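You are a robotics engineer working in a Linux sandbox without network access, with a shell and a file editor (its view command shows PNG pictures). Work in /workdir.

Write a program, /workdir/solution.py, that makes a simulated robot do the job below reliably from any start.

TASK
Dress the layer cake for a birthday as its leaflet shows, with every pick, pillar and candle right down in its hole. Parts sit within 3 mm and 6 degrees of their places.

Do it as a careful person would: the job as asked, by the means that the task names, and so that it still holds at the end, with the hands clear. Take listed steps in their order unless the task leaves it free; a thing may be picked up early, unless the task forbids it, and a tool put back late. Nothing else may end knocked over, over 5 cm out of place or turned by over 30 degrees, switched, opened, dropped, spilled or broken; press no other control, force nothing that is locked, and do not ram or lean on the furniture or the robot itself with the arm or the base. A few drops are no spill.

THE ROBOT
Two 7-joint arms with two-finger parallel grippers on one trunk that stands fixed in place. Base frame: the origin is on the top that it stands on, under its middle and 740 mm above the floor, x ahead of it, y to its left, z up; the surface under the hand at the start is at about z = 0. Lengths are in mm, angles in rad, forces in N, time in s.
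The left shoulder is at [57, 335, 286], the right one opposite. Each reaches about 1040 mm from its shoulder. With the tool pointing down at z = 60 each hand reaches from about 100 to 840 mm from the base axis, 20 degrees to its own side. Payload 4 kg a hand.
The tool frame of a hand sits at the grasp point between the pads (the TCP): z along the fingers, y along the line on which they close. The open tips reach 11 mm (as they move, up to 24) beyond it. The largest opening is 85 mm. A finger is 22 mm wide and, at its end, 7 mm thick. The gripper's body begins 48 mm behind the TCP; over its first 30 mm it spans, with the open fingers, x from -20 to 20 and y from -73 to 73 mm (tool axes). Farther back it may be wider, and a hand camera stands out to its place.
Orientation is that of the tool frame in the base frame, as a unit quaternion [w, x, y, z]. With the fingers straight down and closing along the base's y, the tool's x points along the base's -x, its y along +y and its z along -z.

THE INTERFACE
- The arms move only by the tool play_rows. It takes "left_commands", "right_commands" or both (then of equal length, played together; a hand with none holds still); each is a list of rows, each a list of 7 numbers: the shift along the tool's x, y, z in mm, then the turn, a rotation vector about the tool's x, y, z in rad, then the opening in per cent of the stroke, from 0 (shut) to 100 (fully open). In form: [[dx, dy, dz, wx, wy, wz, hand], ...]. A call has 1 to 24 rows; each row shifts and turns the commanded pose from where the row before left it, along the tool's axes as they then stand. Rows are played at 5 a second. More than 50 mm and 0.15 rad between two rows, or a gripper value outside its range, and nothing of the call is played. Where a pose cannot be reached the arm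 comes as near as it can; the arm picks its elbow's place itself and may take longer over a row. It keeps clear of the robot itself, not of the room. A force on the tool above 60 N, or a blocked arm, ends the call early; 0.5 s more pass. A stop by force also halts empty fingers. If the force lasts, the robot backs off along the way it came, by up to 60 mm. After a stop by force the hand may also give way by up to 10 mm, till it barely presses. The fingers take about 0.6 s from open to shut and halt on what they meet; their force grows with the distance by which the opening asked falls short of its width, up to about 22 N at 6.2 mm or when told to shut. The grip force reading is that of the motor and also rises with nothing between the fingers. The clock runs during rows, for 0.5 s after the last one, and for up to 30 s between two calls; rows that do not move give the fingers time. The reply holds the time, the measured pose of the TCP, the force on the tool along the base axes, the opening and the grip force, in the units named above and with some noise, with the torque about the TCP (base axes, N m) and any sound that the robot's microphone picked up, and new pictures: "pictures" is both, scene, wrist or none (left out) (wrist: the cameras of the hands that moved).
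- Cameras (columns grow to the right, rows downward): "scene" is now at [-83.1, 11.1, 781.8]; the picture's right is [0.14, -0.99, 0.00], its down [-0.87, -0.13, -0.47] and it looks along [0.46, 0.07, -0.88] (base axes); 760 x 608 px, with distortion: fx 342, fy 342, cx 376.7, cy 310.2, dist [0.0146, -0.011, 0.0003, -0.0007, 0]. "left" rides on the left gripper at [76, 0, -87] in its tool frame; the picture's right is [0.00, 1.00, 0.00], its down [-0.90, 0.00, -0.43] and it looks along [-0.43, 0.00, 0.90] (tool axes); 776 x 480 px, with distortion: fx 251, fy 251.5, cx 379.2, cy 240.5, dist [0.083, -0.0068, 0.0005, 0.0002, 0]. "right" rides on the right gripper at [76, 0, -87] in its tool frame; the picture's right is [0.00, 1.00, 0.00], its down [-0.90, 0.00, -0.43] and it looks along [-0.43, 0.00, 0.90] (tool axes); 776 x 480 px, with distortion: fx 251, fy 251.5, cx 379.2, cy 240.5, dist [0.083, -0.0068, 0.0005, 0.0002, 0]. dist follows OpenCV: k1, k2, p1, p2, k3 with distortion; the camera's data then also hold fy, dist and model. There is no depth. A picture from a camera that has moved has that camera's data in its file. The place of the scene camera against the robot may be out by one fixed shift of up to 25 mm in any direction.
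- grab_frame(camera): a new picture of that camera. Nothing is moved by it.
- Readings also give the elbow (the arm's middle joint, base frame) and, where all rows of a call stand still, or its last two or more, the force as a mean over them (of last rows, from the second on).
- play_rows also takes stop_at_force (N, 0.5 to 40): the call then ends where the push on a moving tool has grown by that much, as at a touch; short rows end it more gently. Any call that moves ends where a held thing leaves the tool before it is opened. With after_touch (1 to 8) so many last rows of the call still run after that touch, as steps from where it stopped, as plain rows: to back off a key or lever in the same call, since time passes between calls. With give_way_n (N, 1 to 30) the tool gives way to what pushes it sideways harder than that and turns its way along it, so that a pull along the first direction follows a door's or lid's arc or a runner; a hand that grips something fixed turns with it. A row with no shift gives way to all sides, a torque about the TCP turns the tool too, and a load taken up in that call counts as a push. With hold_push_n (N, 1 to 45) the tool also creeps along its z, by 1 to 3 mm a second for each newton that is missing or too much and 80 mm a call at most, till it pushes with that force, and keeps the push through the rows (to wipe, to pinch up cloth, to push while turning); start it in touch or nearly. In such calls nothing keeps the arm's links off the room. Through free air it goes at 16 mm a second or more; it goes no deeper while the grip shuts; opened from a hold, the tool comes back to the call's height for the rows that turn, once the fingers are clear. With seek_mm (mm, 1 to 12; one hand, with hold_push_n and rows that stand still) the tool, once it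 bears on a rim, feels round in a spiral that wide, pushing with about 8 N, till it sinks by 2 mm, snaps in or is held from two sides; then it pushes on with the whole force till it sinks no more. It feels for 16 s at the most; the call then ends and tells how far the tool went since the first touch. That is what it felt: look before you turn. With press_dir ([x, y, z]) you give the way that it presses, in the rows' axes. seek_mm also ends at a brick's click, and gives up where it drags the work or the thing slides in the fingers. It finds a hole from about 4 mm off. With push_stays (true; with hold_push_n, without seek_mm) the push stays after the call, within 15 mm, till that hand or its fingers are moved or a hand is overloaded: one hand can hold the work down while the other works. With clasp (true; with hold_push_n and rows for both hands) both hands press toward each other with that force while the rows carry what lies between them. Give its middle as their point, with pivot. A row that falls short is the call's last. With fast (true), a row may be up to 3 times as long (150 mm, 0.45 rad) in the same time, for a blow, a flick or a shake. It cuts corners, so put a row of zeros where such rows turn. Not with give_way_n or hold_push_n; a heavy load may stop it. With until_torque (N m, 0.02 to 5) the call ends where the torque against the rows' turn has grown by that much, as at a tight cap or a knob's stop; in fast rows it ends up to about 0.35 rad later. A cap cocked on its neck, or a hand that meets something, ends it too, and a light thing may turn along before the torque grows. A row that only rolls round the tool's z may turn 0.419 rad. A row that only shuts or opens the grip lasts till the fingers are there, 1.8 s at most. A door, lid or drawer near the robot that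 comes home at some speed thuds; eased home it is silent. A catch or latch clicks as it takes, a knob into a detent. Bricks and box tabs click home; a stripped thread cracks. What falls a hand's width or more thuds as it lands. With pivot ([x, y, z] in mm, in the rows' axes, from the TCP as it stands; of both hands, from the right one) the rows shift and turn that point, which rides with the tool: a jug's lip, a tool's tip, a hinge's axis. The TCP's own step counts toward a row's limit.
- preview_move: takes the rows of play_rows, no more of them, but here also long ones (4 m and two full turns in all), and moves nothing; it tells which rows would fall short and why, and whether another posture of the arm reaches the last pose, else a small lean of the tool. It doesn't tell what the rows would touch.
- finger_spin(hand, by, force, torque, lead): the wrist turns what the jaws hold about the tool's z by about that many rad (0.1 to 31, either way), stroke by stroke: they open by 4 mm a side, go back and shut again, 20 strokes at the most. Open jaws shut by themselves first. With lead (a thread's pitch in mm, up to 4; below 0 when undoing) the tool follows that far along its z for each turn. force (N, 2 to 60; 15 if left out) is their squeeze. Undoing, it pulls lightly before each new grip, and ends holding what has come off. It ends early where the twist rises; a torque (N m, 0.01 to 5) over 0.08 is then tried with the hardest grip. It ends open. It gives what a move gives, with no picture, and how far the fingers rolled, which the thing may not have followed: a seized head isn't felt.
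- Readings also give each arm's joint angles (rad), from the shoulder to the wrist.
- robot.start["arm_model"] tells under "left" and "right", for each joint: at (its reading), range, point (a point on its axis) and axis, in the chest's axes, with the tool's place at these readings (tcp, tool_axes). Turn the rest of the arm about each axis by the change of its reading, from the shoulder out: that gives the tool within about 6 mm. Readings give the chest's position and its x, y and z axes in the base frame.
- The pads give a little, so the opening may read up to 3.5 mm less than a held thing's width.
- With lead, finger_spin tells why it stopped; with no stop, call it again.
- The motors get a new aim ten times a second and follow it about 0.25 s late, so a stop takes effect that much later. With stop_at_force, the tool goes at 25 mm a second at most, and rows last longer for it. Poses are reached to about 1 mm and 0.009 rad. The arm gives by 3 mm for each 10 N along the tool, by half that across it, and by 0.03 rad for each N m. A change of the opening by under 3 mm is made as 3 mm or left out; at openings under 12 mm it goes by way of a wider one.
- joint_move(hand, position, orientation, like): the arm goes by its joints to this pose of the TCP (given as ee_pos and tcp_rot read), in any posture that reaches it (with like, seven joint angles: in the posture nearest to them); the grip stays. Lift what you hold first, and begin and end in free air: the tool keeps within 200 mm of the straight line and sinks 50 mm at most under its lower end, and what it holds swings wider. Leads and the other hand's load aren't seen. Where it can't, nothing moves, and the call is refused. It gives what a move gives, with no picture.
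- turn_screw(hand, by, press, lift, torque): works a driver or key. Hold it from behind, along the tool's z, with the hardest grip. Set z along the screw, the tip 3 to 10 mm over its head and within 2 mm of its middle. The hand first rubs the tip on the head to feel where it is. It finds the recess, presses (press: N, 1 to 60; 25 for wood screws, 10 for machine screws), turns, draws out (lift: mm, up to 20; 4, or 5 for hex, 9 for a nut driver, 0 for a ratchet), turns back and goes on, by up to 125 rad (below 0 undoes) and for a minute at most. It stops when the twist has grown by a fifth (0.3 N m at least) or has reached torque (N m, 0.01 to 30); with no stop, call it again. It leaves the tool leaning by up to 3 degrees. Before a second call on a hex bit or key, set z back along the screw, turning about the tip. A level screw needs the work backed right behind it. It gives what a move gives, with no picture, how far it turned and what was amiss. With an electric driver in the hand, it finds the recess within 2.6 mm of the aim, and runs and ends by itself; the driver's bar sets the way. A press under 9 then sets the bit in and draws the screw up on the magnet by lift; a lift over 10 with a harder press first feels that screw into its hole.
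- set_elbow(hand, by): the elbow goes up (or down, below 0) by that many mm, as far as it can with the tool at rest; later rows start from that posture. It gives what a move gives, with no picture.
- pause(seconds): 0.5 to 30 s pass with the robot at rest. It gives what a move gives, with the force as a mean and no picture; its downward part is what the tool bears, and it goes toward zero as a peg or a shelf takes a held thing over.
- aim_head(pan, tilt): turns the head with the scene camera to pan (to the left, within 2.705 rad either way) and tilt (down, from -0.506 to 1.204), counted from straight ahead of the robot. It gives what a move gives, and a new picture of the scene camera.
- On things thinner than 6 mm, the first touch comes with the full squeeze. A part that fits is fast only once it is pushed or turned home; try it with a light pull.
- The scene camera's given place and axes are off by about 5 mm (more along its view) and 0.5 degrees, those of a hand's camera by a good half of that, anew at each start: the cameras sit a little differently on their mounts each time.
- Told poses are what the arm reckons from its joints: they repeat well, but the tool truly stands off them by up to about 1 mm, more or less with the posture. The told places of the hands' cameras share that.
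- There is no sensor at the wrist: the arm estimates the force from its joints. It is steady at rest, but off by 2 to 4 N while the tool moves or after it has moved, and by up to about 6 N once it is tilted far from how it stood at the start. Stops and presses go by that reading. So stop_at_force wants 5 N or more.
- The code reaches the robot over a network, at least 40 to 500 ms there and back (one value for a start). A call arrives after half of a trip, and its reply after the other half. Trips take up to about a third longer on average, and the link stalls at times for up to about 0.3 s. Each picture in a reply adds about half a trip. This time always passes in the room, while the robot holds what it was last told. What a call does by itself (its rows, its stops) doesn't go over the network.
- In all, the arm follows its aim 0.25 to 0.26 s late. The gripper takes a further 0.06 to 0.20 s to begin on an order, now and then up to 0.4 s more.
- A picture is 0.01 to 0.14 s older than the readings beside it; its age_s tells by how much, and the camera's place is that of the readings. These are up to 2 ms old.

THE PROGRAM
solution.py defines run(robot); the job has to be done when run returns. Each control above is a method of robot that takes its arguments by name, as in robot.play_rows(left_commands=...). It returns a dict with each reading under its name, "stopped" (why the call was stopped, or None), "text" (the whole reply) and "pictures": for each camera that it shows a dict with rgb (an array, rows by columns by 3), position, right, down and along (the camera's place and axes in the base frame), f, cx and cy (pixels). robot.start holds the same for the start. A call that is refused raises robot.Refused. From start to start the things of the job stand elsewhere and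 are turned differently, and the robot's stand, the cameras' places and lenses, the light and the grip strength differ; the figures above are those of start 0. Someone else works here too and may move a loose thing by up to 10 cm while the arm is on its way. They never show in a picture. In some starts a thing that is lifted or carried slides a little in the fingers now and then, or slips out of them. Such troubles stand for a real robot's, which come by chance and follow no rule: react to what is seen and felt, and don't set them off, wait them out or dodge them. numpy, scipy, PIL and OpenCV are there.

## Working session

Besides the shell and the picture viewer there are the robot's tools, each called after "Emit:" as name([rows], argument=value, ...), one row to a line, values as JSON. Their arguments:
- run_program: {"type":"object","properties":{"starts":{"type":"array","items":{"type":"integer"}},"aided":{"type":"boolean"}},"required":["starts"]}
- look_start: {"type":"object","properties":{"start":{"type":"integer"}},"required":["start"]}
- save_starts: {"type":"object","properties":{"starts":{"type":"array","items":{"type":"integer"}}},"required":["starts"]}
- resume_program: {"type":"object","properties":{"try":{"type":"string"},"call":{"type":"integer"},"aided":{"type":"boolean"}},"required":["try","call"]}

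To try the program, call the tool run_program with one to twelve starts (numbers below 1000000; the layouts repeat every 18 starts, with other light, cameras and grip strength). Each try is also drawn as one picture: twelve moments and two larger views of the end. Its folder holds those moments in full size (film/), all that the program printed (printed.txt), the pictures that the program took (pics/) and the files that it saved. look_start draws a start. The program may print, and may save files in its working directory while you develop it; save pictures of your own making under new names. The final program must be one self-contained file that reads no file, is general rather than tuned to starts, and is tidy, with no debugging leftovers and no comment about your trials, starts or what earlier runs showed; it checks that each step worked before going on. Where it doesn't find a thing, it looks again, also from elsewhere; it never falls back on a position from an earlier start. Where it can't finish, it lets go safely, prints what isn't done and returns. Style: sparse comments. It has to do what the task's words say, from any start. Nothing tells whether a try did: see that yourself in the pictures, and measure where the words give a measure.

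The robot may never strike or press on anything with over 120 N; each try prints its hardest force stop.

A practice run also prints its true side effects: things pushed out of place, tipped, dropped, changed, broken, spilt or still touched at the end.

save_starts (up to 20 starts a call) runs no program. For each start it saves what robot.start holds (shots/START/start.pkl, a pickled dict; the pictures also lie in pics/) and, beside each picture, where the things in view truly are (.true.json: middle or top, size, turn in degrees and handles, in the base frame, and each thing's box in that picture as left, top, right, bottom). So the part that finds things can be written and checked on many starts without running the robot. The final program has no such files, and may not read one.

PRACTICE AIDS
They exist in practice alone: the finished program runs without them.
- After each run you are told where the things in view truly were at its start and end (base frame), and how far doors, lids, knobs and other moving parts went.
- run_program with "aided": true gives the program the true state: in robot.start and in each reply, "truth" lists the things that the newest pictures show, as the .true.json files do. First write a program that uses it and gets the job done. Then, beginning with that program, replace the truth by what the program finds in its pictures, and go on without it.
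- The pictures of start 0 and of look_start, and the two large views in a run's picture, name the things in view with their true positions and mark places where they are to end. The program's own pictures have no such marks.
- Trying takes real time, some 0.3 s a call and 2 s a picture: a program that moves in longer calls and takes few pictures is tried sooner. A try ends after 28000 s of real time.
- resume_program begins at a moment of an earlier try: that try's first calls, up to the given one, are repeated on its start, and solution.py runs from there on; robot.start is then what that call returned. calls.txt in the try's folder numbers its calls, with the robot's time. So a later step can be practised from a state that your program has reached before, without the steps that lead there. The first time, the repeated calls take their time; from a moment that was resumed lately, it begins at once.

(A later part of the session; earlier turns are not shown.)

```bash
cd /workdir && cat src/e_arm.py src/f_plan.py
```

```text
# ---------------------------------------------------------------- moving an arm

TRAVEL_HEIGHT = 110.0
BERTH = 50.0
TOUCH_FORCE = 3.0


class Arm:
    def __init__(self, robot, name, things):
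        self.robot, self.name, self.things = robot, name, things
        self.side = 1 if name == "left" else -1
        self.other = None
        self.opening = 20.0
        self.held = self.grip = self.use = None
        self.tries = 0
        self.random = np.random.default_rng(1)
        self.read(robot.start)
        self.aim = self.pose

    def read(self, reply):
        self.pose = shift(reply[self.name + "_ee_pos"])
        self.pose[:3, :3] = Rotation.from_quat(np.roll(reply[self.name + "_tcp_rot"], -1)).as_matrix()
        self.q = np.array(reply[self.name + "_joint angles"], float)
        self.width = reply[self.name + "_gripper_width"]
        self.force = np.array(reply[self.name + "_ft_force"], float)
        if self.held:
            self.held.pose = self.pose @ self.grip

    def call(self, control, **arguments):
        try:
            reply = getattr(self.robot, control)(**arguments)
        except self.robot.Refused as refusal:
            raise NoWay(f"{control} was refused: {refusal}") from refusal
        self.read(reply)
        self.other.read(reply)
        if reply["stopped"]:
            self.aim = self.pose
        return reply

    def hold(self, thing, use):
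        self.held, self.grip, self.use, self.tries = thing, inv(self.pose) @ thing.pose, use, 0
        self.grip[1, 3] -= apply(self.grip, thing.kind.centre[None])[0, 1]

    def rows(self, poses):
        """The rows through the poses. They count from the last aim, unless the arm is far off that."""
        error = untwist(inv(self.aim) @ self.pose)
        if norm(error[:3]) > 3 or norm(error[3:]) > 0.02:
            self.aim = self.pose
        steps = untwist(inv(np.concatenate([self.aim[None], poses[:-1]])) @ poses)
        self.aim = poses[-1]
        return np.c_[steps, np.full(len(steps), 100 * self.opening / STROKE)].tolist()

    def play(self, poses, **options):
        """Plays a row to each pose; returns why that was stopped, if it was."""
        rows = self.rows(poses)
        for first in range(0, len(rows), 24):
            stopped = self.call("play_rows", **{self.name + "_commands": rows[first:first + 24]}, **options)["stopped"]
            if stopped:
                return stopped
        return None

    def follow(self, poses, **options):
        stopped = self.play(poses, **options)
        if stopped or norm(self.pose[:3, 3] - poses[-1, :3, 3]) > 8:
            raise Trouble(f"the {self.name} arm did not get there: {stopped}")

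    def move(self, goal, step=40.0, **options):
        self.follow(line(self.pose, goal, step), **options)

    def above(self, pose, least=0):
        """The nearest pose straight above that is in free air."""
        poses = shift(np.arange(least, 260, 10)[:, None] * Z) @ pose
        hand = self.hand(poses)
        gaps = np.minimum(room(hand, self.obstacles()), height(hand) - TRAVEL_HEIGHT + 20)
        return poses[np.argmax(gaps.clip(max=22) - 0.03 * np.arange(len(poses)))]

    def rise(self):
        goal = self.above(self.pose)
        if goal[2, 3] > self.pose[2, 3] + 1:
            self.move(goal, 20)

    def settle(self, goal, level, within):
        """Corrects the aim till the hand truly stands at some level over a goal; returns the aim for the goal."""
        tip = (self.grip[:3, 3] if self.held else finger_reach(self.opening) * Z)[None]
        for _ in range(7):
            miss = (apply(goal, tip) - apply(self.pose, tip))[0] + level * Z
            if norm(miss * [1, 1, 0.5]) < within:
                break
            self.follow((shift(0.6 * miss) @ self.aim)[None])
        note("   settle", _, miss.round(2))  #dev
        return shift(-level * Z) @ self.aim

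    def feel(self, goal, heights):
        """Steps down through some heights over the goal; returns that at which the hand is borne."""
        unloaded = []
        for level in heights:
            stopped = self.play((shift(level * Z) @ goal)[None])
            if stopped or len(unloaded) > 1 and self.force[2] > np.median(unloaded) + TOUCH_FORCE:
                note("   felt", level, np.round(unloaded, 1), self.force, untwist(inv(self.aim) @ self.pose)[:3], stopped)  #dev
                return level
            unloaded.append(self.force[2])
        note("   free", np.round(unloaded, 1), self.force, untwist(inv(self.aim) @ self.pose)[:3])  #dev
        return None

    def stay(self):
        return [0.0] * 6 + [100 * self.opening / STROKE]

    def set_opening(self, width):
        self.opening = float(np.clip(width, 0, STROKE))
        self.call("play_rows", **{self.name + "_commands": [self.stay()] * 2})

    def hand(self, poses):
        """Balls for the hand and for what it holds."""
        balls = hand_balls(round(self.width if self.held else self.opening))
        if self.held:
            balls = np.vstack([balls, place_balls(self.grip, self.held.kind.balls)])
        return place_balls(poses, balls)

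    def bulk(self, q):
        return np.concatenate([self.hand(links(q, self.side)[-1]), limb_balls(q, self.side)], -2)

    def obstacles(self, *but):
        return [t for t in self.things if t not in (self.held, self.other.held) + but]

    def limb_room(self, q):
        """The clearance of the links, also that of the hand from its own upper arm."""
        limbs, hand = limb_balls(q, self.side), self.hand(links(q, self.side)[-1])[..., PAD_BALLS::3, None, :]
        own = norm(hand[..., :3] - limbs[..., None, 8:, :3]) - hand[..., 3] - limbs[..., None, 8:, 3]
        return np.minimum.reduce([room(limbs[..., :11, :], self.obstacles()), height(limbs) - 100, own.min((-1, -2))])

    def free_room(self, q, shared=True):
        """The clearance of the whole arm on its travels; shared counts the other arm in."""
        hand = self.hand(links(q, self.side)[-1])
        gap = np.minimum.reduce([self.limb_room(q), room(hand, self.obstacles()), height(hand) - TRAVEL_HEIGHT + 20])
        return np.minimum(gap, ball_gap(self.bulk(q), self.other.bulk(self.other.q)) - 10) if shared else gap

    def can_follow(self, q, poses, shared=False):
        """Whether the joints and links allow the straight ways through the poses."""
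        if len(poses) < 2:
            return np.ones(q.shape[:-1], bool)
        path = track(q, self.side, polyline(poses))
        gap = self.limb_room(path)
        if shared:
            gap = np.minimum(gap, ball_gap(self.bulk(path)[..., ::2, :], limb_balls(self.other.q, -self.side)) - 10)
        return (slack(path).min(0) > 0.17) & (gap.min(0) > 5)

    def awkwardness(self, poses):
        q = postures(poses, self.side)
        return (strain(q, self.side) + 0.35 * np.abs(q - self.q).max(-1)).min(-1)

    def posture_for(self, poses, shared=False):
        """The best posture at the first of the poses from which the others can be followed."""
        q = postures(poses[0], self.side)
        q = pull(q[slack(q) > 0.17], self.side, poses[0])
        if len(q):
            q = q[self.free_room(q, shared) > 8]
        if len(q):
            q = q[self.can_follow(q, poses, shared)]
        return q[np.argmin(strain(q, self.side) + 0.3 * norm(q - self.q))] if len(q) else None

    def fill(self, way):
        """For each leg of a route, the postures along it, a row apart."""
        legs = []
        for start, end in zip(way, way[1:]):
            tools = links(np.linspace(start, end, 30), self.side)[-1]
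            steps = untwist(inv(tools[:-1]) @ tools[1:])
            length = np.cumsum(np.r_[0, np.maximum(norm(steps[:, :3]) / 44, norm(steps[:, 3:]) / 0.13) + 1e-6])
            marks = np.linspace(0, length[-1], int(length[-1]) + 2)[1:]
            legs.append(start + np.interp(marks, length, np.linspace(0, 1, 30))[:, None] * (end - start))
        return legs

    def gives_berth(self, ends, path):
        """Whether a path keeps well off the cake and all that is on it, but near its ends."""
        tools = links(np.vstack([ends, path]), self.side)[-1]
        gaps = room(self.hand(tools), [thing for thing in self.obstacles() if thing.placed])
        wanted = (gaps[:2] - 3 + 0.3 * norm(tools[:, None, :3, 3] - tools[:2, :3, 3])).min(1)
        return (gaps > wanted.clip(max=BERTH)).all()

    def route(self, poses, shared):
        """The legs of a way through free air along which the joints can run evenly."""
        goal = self.posture_for(poses, shared)
        if goal is not None:
            ends = np.array([self.q, goal])
            margin = min(20, self.free_room(ends, shared).min() - 3)
            tools = links(ends, self.side)[-1]
            vias = [ends[:0]]
            for away in (70 * Z, 150 * Z, 230 * Z, -100 * tools[:, :3, 2], 70 * Z - 100 * tools[:, :3, 2]):
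                clear = track(ends, self.side, shift(np.linspace(0, 1, 4)[1:, None, None] * away) @ tools)[-1]
                vias += [clear[:1], clear[1:], clear]
            random = ends.mean(0) + self.random.normal(size=(300, 7)) * np.linspace(0.15, 0.8, 300)[:, None]
            for via in itertools.chain(vias, random[slack(random) > 0.17, None][:150]):
                if not len(via) or slack(via).min() > 0.17 and self.free_room(via, shared).min() > margin:
                    legs = self.fill([self.q, *via, goal])
                    path = np.vstack(legs)
                    if all(self.gives_berth(ends, part) and self.free_room(part, shared).min() > margin
                           for part in (path[::-5], path)):
                        return legs
        raise NoWay(f"the {self.name} arm finds no way")

    def rows_serve(self, start, path, poses):
        """Whether rows, in which the elbow goes its own way, do as well as the postures of a path."""
        if not len(path):
            return True
        real = track(start, self.side, links(path, self.side)[-1])
        return (slack(real).min() > min(0.17, slack(start) - 0.02)
                and self.free_room(real).min() > min(12, self.free_room(np.array([start, path[-1]])).min() - 6)
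                and strain(real[-1], self.side) < strain(path[-1], self.side) + 0.6
                and self.can_follow(real[-1], poses, True))

    def travel(self, poses, shared=False):
        """Goes through free air to the first of the poses, ready to follow the others.

        The other arm makes way, unless shared says that it has to stay."""
        if not shared:
            path = np.vstack([self.q, *self.route(poses, False)])
            ahead = track(path[-1], self.side, polyline(poses)) if len(poses) > 1 else path[:0]
            self.other.make_way(self.bulk(np.vstack([path, ahead]))[:, PAD_BALLS:].reshape(-1, 4))
        legs = self.route(poses, True)
        path = np.vstack(legs)
        tools = np.concatenate([links(path[:-1], self.side)[-1], poses[:1]])
        if not self.rows_serve(self.q, path, poses):
            apart = np.flatnonzero(ball_gap(self.hand(tools), self.other.hand(self.other.pose)) > 55)
            if not len(apart) or not self.rows_serve(path[apart[-1]], path[apart[-1] + 1:], poses):
                raise NoWay(f"the {self.name} arm has no room to swing")
            if apart[0]:
                self.follow(tools[:apart[0] + 1])
            for i in np.cumsum([len(leg) for leg in legs]) - 1:
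                if apart[0] < i < apart[-1]:
                    self.swing(path[i])
            self.swing(path[apart[-1]])
            tools = tools[min(apart[-1] + 1, len(tools) - 1):]
        self.follow(tools)

    def try_travel(self, poses, shared=False):
        try:
            self.travel(poses, shared)
        except NoWay:
            return False
        return True

    def swing(self, q):
        tool = links(q, self.side)[-1]
        quaternion = np.roll(Rotation.from_matrix(tool[:3, :3]).as_quat(), 1)
        stopped = self.call("joint_move", hand=self.name, position=tool[:3, 3].tolist(),
                            orientation=quaternion.tolist(), like=q.tolist())["stopped"]
        if stopped:
            raise Trouble(f"the {self.name} arm was stopped: {stopped}")
        self.aim = tool

    def make_way(self, swept):
        """Gets as far out of some balls as it can."""
        swept = swept[np.unique(np.round(swept / 25), axis=0, return_index=True)[1]]
        now = ball_gap(self.bulk(self.q), swept)
        if now > 45:
            return
        bearing, far, z, roll = combos(rad(np.arange(-20, 150, 20)) * self.side, (340, 440), (230, 340, 450), rad([0, 90, -90]))
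        places = (shoulder(self.side) + heading(bearing) * far[:, None]) * [1, 1, 0] + Z * z[:, None]
        poses = frame(places, -Z, self.pose[:3, 0] + 1e-3 * X) @ turn("z", roll)
        q = postures(poses, self.side)
        cost = strain(q, self.side) + np.abs(q - self.q).max(-1)
        gaps = ball_gap(self.bulk(q[np.arange(len(q)), cost.argmin(1)])[:, ::2], swept)
        cost = cost.min(1) + np.maximum(90 - gaps, 0) / 15 + 50 * (gaps < now + 10)
        any(self.try_travel(poses[i:i + 1], True) for i in np.argsort(cost)[:40] if cost[i] < 50)


# ---------------------------------------------------------------- choosing grips

# How far above its lower end the finger tips hold a part from the top, and its width there.
TOP_GRIP = {BEE: (33, 16), HOLDER: (21.5, 15), PILLAR: (70, 22), CANDLE: (31, 8),
            HIVE: (5, 32), HEXAGON: (14, 50), PLATE: (40, 12)}
# The stretches of the axis by which a lying part can be taken, and its width there.
STEMS = {BEE: [(4, 26, 4)], HOLDER: [(4, 18, 4), (21, 30, 15)], PILLAR: [(7, 35, 12), (42, 79, 16)],
         CANDLE: [(1, 48, 8)], HIVE: [(2, 22, 32)]}
# How far each part goes into what bears it.
DEPTH = {BEE: 26, PILLAR: 35, PLATE: 9.5, HEXAGON: 4.5, HIVE: 15, HOLDER: 18, CANDLE: 12}
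# How much wider than a part the fingers open.
PLAY = 9
CAMERA_IN_HAND = frame(np.array([76.4, 0, -86.7]), (-0.4305, 0, 0.9025), Y)


def top_grips(kind, tilts=(0,)):
    """Poses of the tool in the part's frame, and how poor each hold is."""
    level, width = TOP_GRIP[kind]
    count = kind.symmetry if kind in (BEE, HEXAGON) else 24
    roll, tilt = combos(np.arange(count) * 2 * np.pi / count, rad(tilts))
    inset = 4 + 8 * np.abs(np.sin(tilt))
    return (turn("z", roll) @ shift(Z * (level + inset + 3 * np.abs(tilt))[:, None]) @ turn("y", np.pi + tilt)
            @ shift(Z * (inset - finger_reach(width))[:, None])), 5 * np.abs(tilt)


def side_grips(thing, low, high, width):
    """Poses of the tool across a stretch of a part's stem, and how poor each hold is."""
    roll, pitch, level, depth = combos(rad(np.arange(-180, 180, 7.5)), rad(np.arange(-60, 91, 15)),
                                       np.linspace(low - 6, high, 15), [2.5, 3.5, 4.5, 5.5, 6.5, 8, 10, 13])
    poses = (frame(thing.pose[:3, 3], thing.pose[:3, 2], Z + 1e-3 * X) @ turn("z", roll) @ shift(level[:, None] * Z)
             @ turn("y", pitch - np.pi / 2) @ shift((depth - finger_reach(width))[:, None] * Z))
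    along = np.arange(low + 0.5, high) - level[:, None]
    across, behind = along * np.cos(pitch)[:, None], depth[:, None] - along * np.sin(pitch)[:, None]
    contact = ((np.abs(across) < 10) & (behind > 2) & (behind < 35)).sum(1)
    keep = (contact >= 6) & (poses[:, 2, 2] < -0.45)
    poses, contact, depth = poses[keep], contact[keep], depth[keep]
    lowest = height(place_balls(poses, hand_balls(width + PLAY)[:PAD_BALLS]))
    cost = 8 / contact + 2 / depth + 2 * (1 + poses[:, 2, 2]) + np.abs(poses[:, 2, 1]) + np.maximum(2 - lowest, 0) / 2
    keep = np.flatnonzero(lowest > 0.6)
    keep = keep[::len(keep) // 2500 + 1]
    poses, cost = poses[keep], cost[keep]
    wider = [Thing(Kind("", [solid]), thing.pose) for solid in thing.kind.solids if solid.half[0] > width / 2 + 1]
    free = np.minimum(*(room(place_balls(poses, hand_balls(width + extra)), wider, 5.0) for extra in (0, PLAY)))
    poses, cost = poses[free > 1.2], (cost + 1.5 / free.clip(1))[free > 1.2]
    return np.concatenate([poses, poses @ turn("z", np.pi)]), np.tile(cost, 2)


def receiving_grips(kind, grip, width):
    """The top grips that one hand can take while the other holds the part with a grip of some width."""
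    grips, giver = top_grips(kind)[0], place_balls(inv(grip), hand_balls(round(width)))
    for back, extra in ((0, 0), (0, 2 * PLAY), (15, 2 * PLAY)):
        grips = grips[ball_gap(place_balls(grips @ shift(-back * Z), hand_balls(TOP_GRIP[kind][1] + extra)), giver) > 1.5]
    return grips


def lane(poses, width, things):
    """The clearance of the hand on its way down to each of the poses, and in closing there."""
    opened = place_balls(poses, hand_balls(width + PLAY))
    gaps = [room(place_balls(poses, hand_balls(width)[:PAD_BALLS]), things, 15.0), height(opened) + 1]
    return np.min(gaps + [room(opened + [0, 0, up, 0], things, 15.0) for up in (0, 25, 70)], 0)


def rank(arms, thing, poses, costs, width):
    """The arms and grips that have room at a part, about the best first."""
    down = poses[:, 2, 2] < -0.45
    poses, costs = poses[down], costs[down]
    unseen = ramp(apply(inv(poses), thing.centre[None])[:, 0, 0], 0, -10)
    costs = costs + 0.6 * unseen + 0.3 * arms[0].random.random(len(poses))
    costs = costs + 0.5 * np.array([arm.awkwardness(poses) for arm in arms])
    order = np.argsort(costs.min(0))[:(costs.min(0) < 25).sum()]
    waiting = []
    for first in range(0, len(order), 150):
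        batch = order[first:first + 150]
        for i, gap in zip(batch, lane(poses[batch], width, arms[0].obstacles(thing))):
            waiting += [(cost + 6 / gap, i, arm.name) for cost, arm in zip(costs[:, i], arms) if gap > 1 and cost < 25]
        waiting.sort()
        bound = costs[:, batch[-1]].min() + 0.8 if first + 150 < len(order) else np.inf
        while waiting and waiting[0][0] < bound:
            _, i, name = waiting.pop(0)
            yield next(arm for arm in arms if arm.name == name), poses[i]


def pick_plans(arms, thing, seat):
    """Arms, grips and widths for a part, and whether it can then be placed, handed over or only moved."""
    def from_top(tilts):
        poses, costs = top_grips(kind, tilts)
        for arm, pose in rank(arms, thing, thing.pose @ poses, costs, TOP_GRIP[kind][1]):
            fits = len(placings(arm, inv(pose) @ thing.pose, thing, seat))
            yield arm, pose, TOP_GRIP[kind][1], "place" if fits else "move"

    def from_side(low, high, width):
        for arm, pose in itertools.islice(rank(arms, thing, *side_grips(thing, low, high, width), width), 200):
            fits = len(receiving_grips(kind, inv(pose) @ thing.pose, width))
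            yield arm, pose, width, "hand over" if fits else "move"

    kind, makeshifts = thing.kind, []
    for plan in itertools.chain(from_top([0, -15, 15, -30, 30]), *[from_side(*stem) for stem in STEMS.get(kind, ())],
                                from_top([-45, 45, -60, 60])):
        if plan[-1] == "move":
            makeshifts.append(plan)
        else:
            yield plan
    yield from makeshifts


def placings(arm, grip, thing, seat):
    """The poses, best first, in which an arm that has this grip can hold a part on its seat."""
    count = thing.kind.symmetry or 24
    poses = seat @ turn("z", np.arange(count) * 2 * np.pi / count) @ inv(grip)
    things = arm.obstacles(thing)
    gaps = lane(poses, TOP_GRIP[thing.kind][1], things)
    mouth = seat[:3, 3] + DEPTH[thing.kind] * Z
    eyes = (poses @ CAMERA_IN_HAND)[:, None, :3, 3]
    hidden = distance(mouth + unit(eyes - mouth) * np.arange(15, 100, 8.0)[:, None], things).min(1) < 6
    costs = arm.awkwardness(poses) + 8 / gaps.clip(0.1) + 2 * hidden
    return poses[np.argsort(costs)[:(costs < 30).sum()]]


def meetings(giver, taker, grips, cake):
    """Poses of both hands at which the taker can get the part from the giver, best first."""
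    count = 8000
    parts = twist(np.c_[giver.random.uniform((200, -220, 170), (480, 220, 330), (count, 3)),
                        Rotation.random(count, giver.random).as_rotvec()])
    gives, takes = parts @ inv(giver.grip), parts @ grips[giver.random.integers(len(grips), size=count)]
    keep = ((gives[:, 2, 2] < 0.1) & (takes[:, 2, 2] < 0.1) & ((takes[:, 1, 2] - gives[:, 1, 2]) * giver.side > 0.8)
            & (distance(parts[:, :3, 3], giver.obstacles(), far=80.0) > 70))
    parts, gives, takes = parts[keep], gives[keep], takes[keep]
    cost = (giver.awkwardness(gives) + taker.awkwardness(takes) + parts[:, 2, 3] / 200
            + ramp(norm(parts[:, :2, 3] - cake.pose[:2, 3]), 160, 110))
    return [(gives[i], takes[i]) for i in np.argsort(cost)[:60]]
```

```bash
cd /workdir && cat src/g_survey.py
```

```text
# ---------------------------------------------------------------- knowing the table

COUNTS = {PLATE: 1, BIG_RACK: 1, SMALL_RACK: 1, HEXAGON: 3, HIVE: 1, BEE: 6, PILLAR: 3, HOLDER: 3, CANDLE: 3}
RACK_SEATS = {PILLAR: (BIG_RACK, grid((-52, 52), (-55, 0, 55), 7)),
              CANDLE: (SMALL_RACK, grid((-24, 24), (-50, 0, 50), 6))}
SURFACES = {CAKE: CAKE_TOP, PLATE: PLATE_TOP, BIG_RACK: 42, SMALL_RACK: 28}
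SURE = 0.65
# A sign of a thing: its colour at some place and, once that is judged, the merit of its best pose.
Lead = collections.namedtuple("Lead", "kind place strength merit pose level")


class Survey:
    def __init__(self, robot):
        self.robot = robot
        self.things = [Thing(TRUNK, np.eye(4)), Thing(HEAD, np.eye(4))]
        self.arms = [Arm(robot, name, self.things) for name in ("left", "right")]
        self.arms[0].other, self.arms[1].other = self.arms[::-1]
        self.cameras = {name: Camera(name) for name in ("scene", "left", "right")}
        self.views = [View(camera, robot.start["pictures"][name], self.arms) for name, camera in self.cameras.items()]
        self.cake = self.leaflet = self.table = self.last_seen = None
        self.refuted = []

    def all(self, kind):
        return [thing for thing in self.things if thing.kind is kind]

    def around(self, *but):
        """The things that may hide others."""
        return [thing for thing in self.things if thing.kind is not HEAD and thing not in but]

    def add(self, kind, pose):
        self.things.append(Thing(kind, pose))
        return self.things[-1]

    def snap(self, *arms):
        reply = arms[0].call("play_rows", pictures="wrist", **{arm.name + "_commands": [arm.stay()] for arm in arms})
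        views = [View(self.cameras[arm.name], reply["pictures"][arm.name], self.arms) for arm in arms]
        record(self, views, reply)  #dev
        return views

    def overview(self):
        reply = self.robot.grab_frame(camera="scene")
        view = View(self.cameras["scene"], reply["pictures"]["scene"], self.arms)
        record(self, [view], reply)  #dev
        return view

    def clear_sight(self):
        """Gets the hands out of the scene camera's sight of the cake."""
        ends = [(-80, 0, 780), self.cake.centre + 250 * Z]
        for arm in self.arms:
            arm.make_way(np.vstack([balls_along(self.cake.centre, end, 110, 12) for end in ends]))

    def aim_camera(self, points, far, slant, arms=None, apart=(), but=(), roll=None):
        """Brings a free hand's camera to aim at the first point and show as many as may be of the others.

        It looks from about slant degrees off the vertical, and from elsewhere than the views in apart."""
        busy = [arm.bulk(arm.q) for arm in self.arms if arm.held]
        target = points[0]
        lean, bearing, reach = combos(rad(np.arange(4, 75, 13)), rad(np.arange(0, 360, 30)), far * np.array([1, 1.2, 1.45]))
        back = heading(bearing) * np.sin(lean)[:, None] + Z * np.cos(lean)[:, None]
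        eyes = target + back * reach[:, None]
        probes = points[:, None] + unit(eyes[:, None] - points)[:, :, None] * np.geomspace(4, 200, 18)[:, None]
        seen = (distance(probes, self.around(*but), far=3.0) > 1).all(-1)
        for balls in busy:
            seen &= ball_gap(np.insert(probes, 3, 0, -1), balls) > 0
        cost = 1.5 * np.abs(lean - rad(slant)) + 3 * (reach / far - 1) + 3 * ~seen[:, 0]
        for view in apart:
            cost += 4 * np.maximum((1.0 if busy else 0.6) - norm(back - unit(view.eye - target)), 0)
        rolls = rad(np.arange(0, 360, 30))
        cameras = frame(eyes[:, None], -back[:, None], heading(rolls)) @ turn("x", -0.36)
        x, y, z = np.moveaxis(apply(inv(cameras), points), -1, 0)
        cost = cost[:, None] + 5 - 5 * ((np.abs(x) < 1.1 * z) & (np.abs(y + 0.35 * z) < 0.45 * z) & seen[:, None]).mean(-1)
        if roll is not None:
            cost = cost + 2 * np.abs(wrap(rolls - roll))
        order = np.argsort(cost.ravel())[:1500]
        poses, cost = (cameras @ inv(CAMERA_IN_HAND)).reshape(-1, 4, 4)[order], cost.ravel()[order]
        options = []
        for arm in arms or [arm for arm in self.arms if not arm.held]:
            hand = arm.hand(poses)[:, ::3]
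            free = (height(hand) > TRAVEL_HEIGHT - 10) & (room(hand, arm.obstacles()) > 20)
            for balls in busy:
                free[free] = ball_gap(hand[free], np.vstack([balls[::2] + [0, 0, up, 0] for up in (-50, 0, 50, 100)])) > 30
            totals = cost[free] + 0.6 * arm.awkwardness(poses[free])
            options += [(total, arm, pose) for total, pose in zip(totals, poses[free]) if total < 25]
        for _, arm, pose in sorted(options, key=lambda option: option[0])[:50]:
            if arm.try_travel(pose[None], bool(busy)):
                return arm
        raise NoWay("there is no place to look from")

    def look(self, points, far=200, slant=20, **options):
        return self.snap(self.aim_camera(points, far, slant, **options))[0]

    def find_cake(self, view):
        """The cake's pose as one view from above tells it, the height included."""
        things = [thing for thing in self.around() if thing.kind in (TRUNK, LEAFLET)]
        poses = upright(*combos(np.arange(100, 650, 10.0), np.arange(-450, 450, 10.0), 0, 0))
        pose = poses[Evidence([view], things).vote(CAKE.dots[:2], poses).argmax()]
        doubt = np.array([20, 20, 20, 0.002, 0.002, 0.3])
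        pose = fit(CAKE_SHAPE, pose, [view], things, doubt, spans=(12, 8, 6, 4, 3))[0]
        fits = [fit(CAKE, pose @ turn("z", yaw), [view], things, doubt / 4) for yaw in rad(np.arange(0, 120, 5.0))]
        return max(fits, key=lambda found: found[1] + len(rings_in(view, found[0], [])) / 9 * (found[1] > 0.45))[0]

    def find_leaflet(self, views):
        things = self.around(self.leaflet)
        yaw, ahead, aside = combos(rad(np.arange(-84, 85, 4.0)), np.arange(120, 420, 10.0), np.arange(-300, 301, 12.0))
        poses = shift(self.cake.pose[:3, 3]) @ turn("z", yaw) @ shift(stack(ahead, aside, 0))
        pose = poses[Evidence(views, things).vote(LEAFLET.dots, poses, 3).argmax()]
        return fit(LEAFLET, pose, views, things, standing(20), exact=0, spans=(16, 12, 8, 6, 4, 3))[0]

    def find_table(self, views):
        """The work place: the table's grey top from its near, right corner to the wall and the next place."""
        fixed = [self.things[0], self.leaflet]
        reach = Floor(0, lambda cells: (distance(cells + 12 * Z, fixed) > -6) & (norm(cells) < 850))
        grey = Evidence(views, self.around()).share("table", 0, reach) > 0.6
        patches, _ = ndimage.label(ndimage.binary_opening(grey, iterations=4))
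        wide = (patches > 0) & (np.bincount(patches.ravel())[patches] > 4000)
        corner = np.percentile(reach.points[wide[reach.inside]], 0.5, axis=0)
        note("  table", corner, corner - self.cake.pose[:3, 3])  #dev
        self.add(NEXT_PLACE, shift(corner))
        return Floor(0, lambda cells: reach.inside & ((cells > corner + 12) & (cells < corner + WORK_PLACE))[..., :2].all(-1))

    def calibrate_hand(self, arm):
        views = []
        for far, slant, roll in ((220, 5, 0), (160, 30, 45), (170, 30, 90), (160, 17, 135), (170, 30, 180)):
            top = apply(self.cake.pose, np.vstack([CAKE_TOP * Z, BEE_HOLES]))
            views.append(self.look(top, far, slant, arms=[arm], apart=views, roll=rad(90 + roll * arm.side)))
            if len(views) == 1:
                steps = np.arange(-30, 31, 2.0)
                poses = self.cake.pose @ upright(*combos(steps, steps, 0, rad([0, 60])))
                self.cake.pose = poses[Evidence(views, []).vote(CAKE.dots, poses).argmax()]
        doubt = np.r_[loose(4, 0.007), 20, 20, 0.3, 0.002, 0.002, 0.2]
        cake = calibrate(self.cameras[arm.name], views, self.cake.pose, [], doubt)
        self.cake.pose = upright(cake[0, 3], cake[1, 3], 0, yaw_of(cake))
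        self.cameras[arm.name].doubt = 1.0
        self.views += views

    def get_bearings(self):
        """Finds the cake, the leaflet and the table, and calibrates all cameras on the cake's holes."""
        def shift_camera(by):
            scene.camera.mount = shift(by @ scene.told[:3, :3]) @ scene.camera.mount

        scene = self.overview()
        self.things[2:], self.views = [], [scene]
        first = self.find_cake(scene)
        shift_camera(-first[2, 3] * Z)
        first[2, 3] = 0
        self.cake = self.add(CAKE, first)
        self.cake.placed = True
        self.leaflet = self.add(LEAFLET, self.find_leaflet([scene]) @ shift(-15 * X))
        for arm in self.arms:
            self.calibrate_hand(arm)
        shift_camera(self.cake.pose[:3, 3] - first[:3, 3])
        calibrate(scene.camera, [scene], self.cake.pose, [], np.r_[loose(25, 0.006), loose(0.01, 1e-4)])
        scene.camera.doubt = 4.0
        self.clear_sight()
        self.views.append(self.overview())
        if self.track_cake(self.views[-1]):
            raise Trouble("the cake was moved while it was measured")
        self.leaflet.pose = self.find_leaflet(self.views)
        self.table = self.find_table(self.views)

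    def track_cake(self, view):
        """Follows the cake, with all that is on it, if a view shows that it was moved; tells whether so."""
        def judge(pose):
            self.cake.move_to(pose)
            pose, match, count = fit(CAKE, pose, [view], self.around(self.cake), standing(5))
            return pose, match * count / (count + 30)

        old = self.cake.pose
        best = stayed = judge(old)
        if stayed[1] < 0.42:
            steps = np.arange(-120, 121, 5.0)
            poses = shift(grid(steps, steps, 0)) @ old
            pose = poses[Evidence([view], self.things[:1]).vote(CAKE.dots[:2], poses).argmax()]
            pose = fit(CAKE_SHAPE, pose, [view], self.things[:1], standing(10), spans=(8, 6, 4, 3))[0]
            best = max((judge(pose @ turn("z", yaw)) for yaw in rad(np.arange(-60, 60, 5.0))), key=lambda pair: pair[1])
        pose = best[0] if best[1] > stayed[1] + 0.08 else stayed[0]
        change = untwist(inv(old) @ pose)
        moved = best[1] > 0.3 and (norm(change[:3]) > 4 or abs(change[5]) > 0.04)
        note("  cake %.2f %.2f" % (stayed[1], best[1]), change[:3], np.degrees(change[5]).round(1), "MOVED" * int(moved))  #dev
        self.cake.move_to(pose if moved else old)
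        return moved

    def best_views(self, point, views, most=3):
        things = [thing for thing in self.around() if norm(thing.centre - point) > 12]
        near = point + np.vstack([np.eye(3), -np.eye(3)]) * 6
        sharp = np.array([view.shows(near, things).mean() * view.scale(point) for view in views])
        return [views[i] for i in np.argsort(-sharp)[:most] if sharp[i] > 0]

    def missing(self):
        return [kind for kind, count in COUNTS.items() if len(self.all(kind)) < count]

    def seated(self, kind):
        """The parts that may stand in their rack."""
        rack_kind, seats = RACK_SEATS[kind]
        for seat in [seat for stand in self.all(rack_kind) for seat in apply(stand.pose, seats)]:
            things = [thing for thing in self.around() if norm(thing.pose[:3, 3] - seat) > 10]
            views = self.best_views(seat + kind.centre, self.views)
            if views and len(things) == len(self.around()):
                pose, match, count = fit(kind, shift(seat), views, things, standing(3, 0.01))
                vote = np.mean([agreement(kind, pose, view, things)[0] for view in views])
                yield Lead(kind, seat + kind.centre + 20 * Z, vote, (match + vote) / 2 * count / (count + 15), pose, None)

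    def resting(self, kind, support, fresh):
        """The things that may rest on a support, or else on the table; those in the fresh views are judged."""
        floor, things = self.table, self.rivals(kind)
        if support:
            floor = Floor(support.pose[2, 3] + SURFACES[support.kind], lambda cells: distance(cells - Z, [support]) < 0)
        evidence = Evidence(self.views, [thing for thing in things if thing.centre[2] > floor.level or not support])
        colour, radius, spot, _, rests = SPOTTING[kind]
        level = floor.level + (spot if rests[0][0] == 0 else min(radius, 9))
        found = []
        for place, strength in evidence.spots(colour, radius, level, floor)[:2 * COUNTS[kind] + 5]:
            sharp = evidence.sharpness(place + ring(0, radius / 2, 6)).mean(1)
            merit, pose = 0, None
            if sharp[-fresh:].max() > min(0.75, 9 / radius) and distance(place, found) > 1:
                merit, pose = identify(kind, place, floor.level, evidence, things)
                if merit > 0 and norm(floor.points[:, :2] - Thing(kind, pose).centre[:2]).min() > 4:
                    merit = 0
                found += [Thing(kind, pose)] * int(merit > 0.55)
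            yield Lead(kind, place, strength * (0.3 if sharp.max() > 1 else 1), merit, pose, floor.level)

    def rivals(self, kind):
        """The things whose room a new one can't have; a holder gives way, as it may be a pillar's end."""
        return [thing for thing in self.around() if kind is not PILLAR or thing.kind is not HOLDER]

    def clashes(self, thing):
        others = [other for other in self.rivals(thing.kind) if other is not thing]
        inside = distance(apply(thing.pose, thing.kind.balls[:, :3]), [t for t in others if t.kind not in SURFACES]) < -1
        return distance(thing.centre, others) < 2 or inside.mean() > 0.25

    def find(self, anywhere, fresh):
        """Adds the unknown things that the last, fresh views show; returns the leads that want a closer look."""
        open_leads = []
        for tier in ((PLATE, BIG_RACK), (SMALL_RACK, HEXAGON, HIVE), (BEE,), (PILLAR,), (HOLDER, CANDLE)):
            leads = []
            for kind in [kind for kind in tier if kind in self.missing()]:
                supports = [thing for thing in self.things if anywhere and kind in STEMS and thing.kind in SURFACES]
                leads += [lead for support in [None] + supports for lead in self.resting(kind, support, fresh)]
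                leads += self.seated(kind) if kind in RACK_SEATS else []
            for lead in sorted(leads, key=lambda lead: -lead.merit):
                thing = Thing(lead.kind, lead.pose)
                doubts = sum(lead.kind is kind and norm(lead.place - place) < 25 for kind, place in self.refuted)
                if lead.merit > 0.2: note("  cand", lead.kind.name, round(lead.merit, 2), thing.centre.round(), lead.pose[2, 2].round(2))  #dev
                if lead.merit > 0.36 + 0.15 * doubts and lead.kind in self.missing() and not self.clashes(thing):
                    thing.level, thing.merit = lead.level, lead.merit
                    thing.views = self.best_views(thing.centre, self.views)
                    self.things.append(thing)
            open_leads += leads
            self.things[:] = [t for t in self.things if t.kind is not HOLDER or t.placed or not self.clashes(t)]
        return [lead for lead in open_leads
                if lead.kind in self.missing() and lead.strength > 0 and distance(lead.place, self.around()) > 0]

    def explore(self, leads, tried):
        """Looks at the most promising place: one with a lead, or one that no view shows well."""
        points = self.table.points[::7] + 8 * Z
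        points = points[distance(points, self.around()) > 5]
        weight = 1e-4 + np.exp(-(Evidence(self.views, self.around()).sharpness(points).max(0) / 0.45) ** 2)
        if self.last_seen is not None:
            weight *= 0.05 + 2 / (1 + (norm(points[:, :2] - self.last_seen[:2]) / 130) ** 3)
        points = np.vstack([points] + [lead.place for lead in leads])
        weight = np.append(weight, [600 * (lead.strength + lead.merit) ** 2 for lead in leads])
        known = np.array([thing.centre for thing in self.things if thing.kind in COUNTS or thing is self.cake])
        weight /= (1 + (norm(points[:, None] - known).min(1) / 220) ** 4) * (1 + (norm(points) / 620) ** 8)
        for place in tried:
            weight *= 0.15 + 0.85 * ramp(norm(points - place), 20, 80)
        points = points[self.arms[0].random.choice(len(points), 300, p=weight / weight.sum())]
        apart = norm(points[:, None] - points)
        best = ((apart < 130).sum(1) + (apart < 10).sum(1)).argmax()
        tried.append(points[best])
        earlier = [view for view in self.views[-6:] if view.scale(points[best]) > 0.9]
        note("  explore", points[best].round(), [kind.name for kind in self.missing()])  #dev
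        return self.look(np.vstack([points[best], points[apart[best] < 200][:40]]), 200, 10, apart=earlier)

    def search(self, kinds, looks, anywhere):
        """Looks round till all things of some kinds are known; tells whether they are."""
        tried, fresh = [], len(self.views)
        while True:
            leads = self.find(anywhere, fresh)
            if not set(kinds) & set(self.missing()) or len(tried) >= looks:
                return not set(kinds) & set(self.missing())
            with contextlib.suppress(NoWay):
                view = self.explore(leads, tried)
                scene = self.overview()
                if self.track_cake(scene):
                    self.views = []
                self.review(view)
                self.views += [scene, view] if len(tried) % 4 == 0 or not self.views else [view]
            fresh = 1

    def lose(self, thing):
        """Forgets a thing, and the pictures that may show it where it no longer is."""
        note("  lost", thing.kind.name, thing.centre)  #dev
        self.things.remove(thing)
        self.refuted.append((thing.kind, thing.centre))
        self.last_seen, self.views = thing.centre, []

    def review(self, view, *but):
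        """Forgets the loose things that a view shows to be gone."""
        for thing in self.around(*but):
            if thing.kind in COUNTS and not thing.placed and view.scale(thing.centre) > 0.7:
                vote, shown = agreement(thing.kind, thing.pose, view, self.around(thing))
                if shown > 0.7 and vote < -0.8 + 0.6 * (thing.kind is HOLDER):
                    self.lose(thing)
                elif shown > 0.5 and thing.merit < SURE and not self.reconsider(thing, view):
                    self.things.remove(thing)

    def reconsider(self, thing, view):
        """Tries all the ways in which a part may lie, with one more view; tells whether it is there."""
        if thing.level is None or thing.kind not in STEMS:
            return True
        things = self.around(thing)
        views = [view] + thing.views[:3] * int(agreement(thing.kind, thing.pose, view, things)[0] > -0.3)
        spot = apply(thing.pose, SPOTTING[thing.kind][2] * Z[None])[0]
        merit, pose = identify(thing.kind, spot, thing.level, Evidence(views, things), things, [thing.pose])
        note("  anew", thing.kind.name, thing.centre.round(), "%.2f -> %.2f" % (thing.merit, merit), change(thing.pose, pose, thing.kind) if merit else "")  #dev
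        if merit > 0.28:
            thing.pose, thing.merit, thing.views = pose, merit, self.best_views(spot, views)
        return merit > 0.28

    def refit(self, thing, views, doubt=4.0):
        """Fits a thing to fresh views; tells whether they bear it out."""
        kind, things = thing.kind, self.around(thing)
        doubt = standing(doubt) if thing.placed else usual_doubt(kind, thing.pose, doubt)
        pose, match, count = fit(kind, thing.pose, views, things, doubt)
        vote, shown = max((agreement(kind, pose, view, things) for view in views), key=lambda pair: pair[1])
        note("  refit", kind.name, "match %.2f n %d vote %.2f shown %.2f" % (match, count, vote, shown), change(thing.pose, pose, kind))  #dev
        if count < 20:
            return vote > -0.3
        thing.merit = (match + vote) / 2
        if match < 0.3 or thing.merit < 0.2 and not thing.placed:
            return False
        unmoved = norm(Thing(kind, pose).centre - thing.centre) < 5
        thing.views = views + thing.views[:2] if unmoved and not thing.placed else views
        thing.move_to(fit(kind, pose, thing.views, things, doubt, spans=(2, 1.2, 0.8))[0])
        return True

    def fit_grip(self, arm, views, doubt):
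        """How a part sits in the hand, also after it has slid there, and how well the views bear that out."""
        kind, things = arm.held.kind, self.around(arm.held)
        pads = shift((finger_reach(arm.width) - 6) * Z)
        across, along, tilt = combos((0, -5, 5), (0, 5, -5, 10), (0, -0.25, 0.25))
        fits = []
        for slide in pads @ shift(stack(across, 0, along)) @ turn("y", tilt) @ inv(pads):
            fits.append(fit(kind, slide @ arm.grip, views, things, doubt, arm, len(views)))
            if fits[0][1] > 0.62:
                break
        grip, match, count = max(fits, key=lambda found: found[1] + 0.05 * (found is fits[0]))
        note("  grip", kind.name, "match %.2f (%.2f) n %d" % (match, fits[0][1], count), change(arm.grip, grip, kind))  #dev
        return grip, match
```

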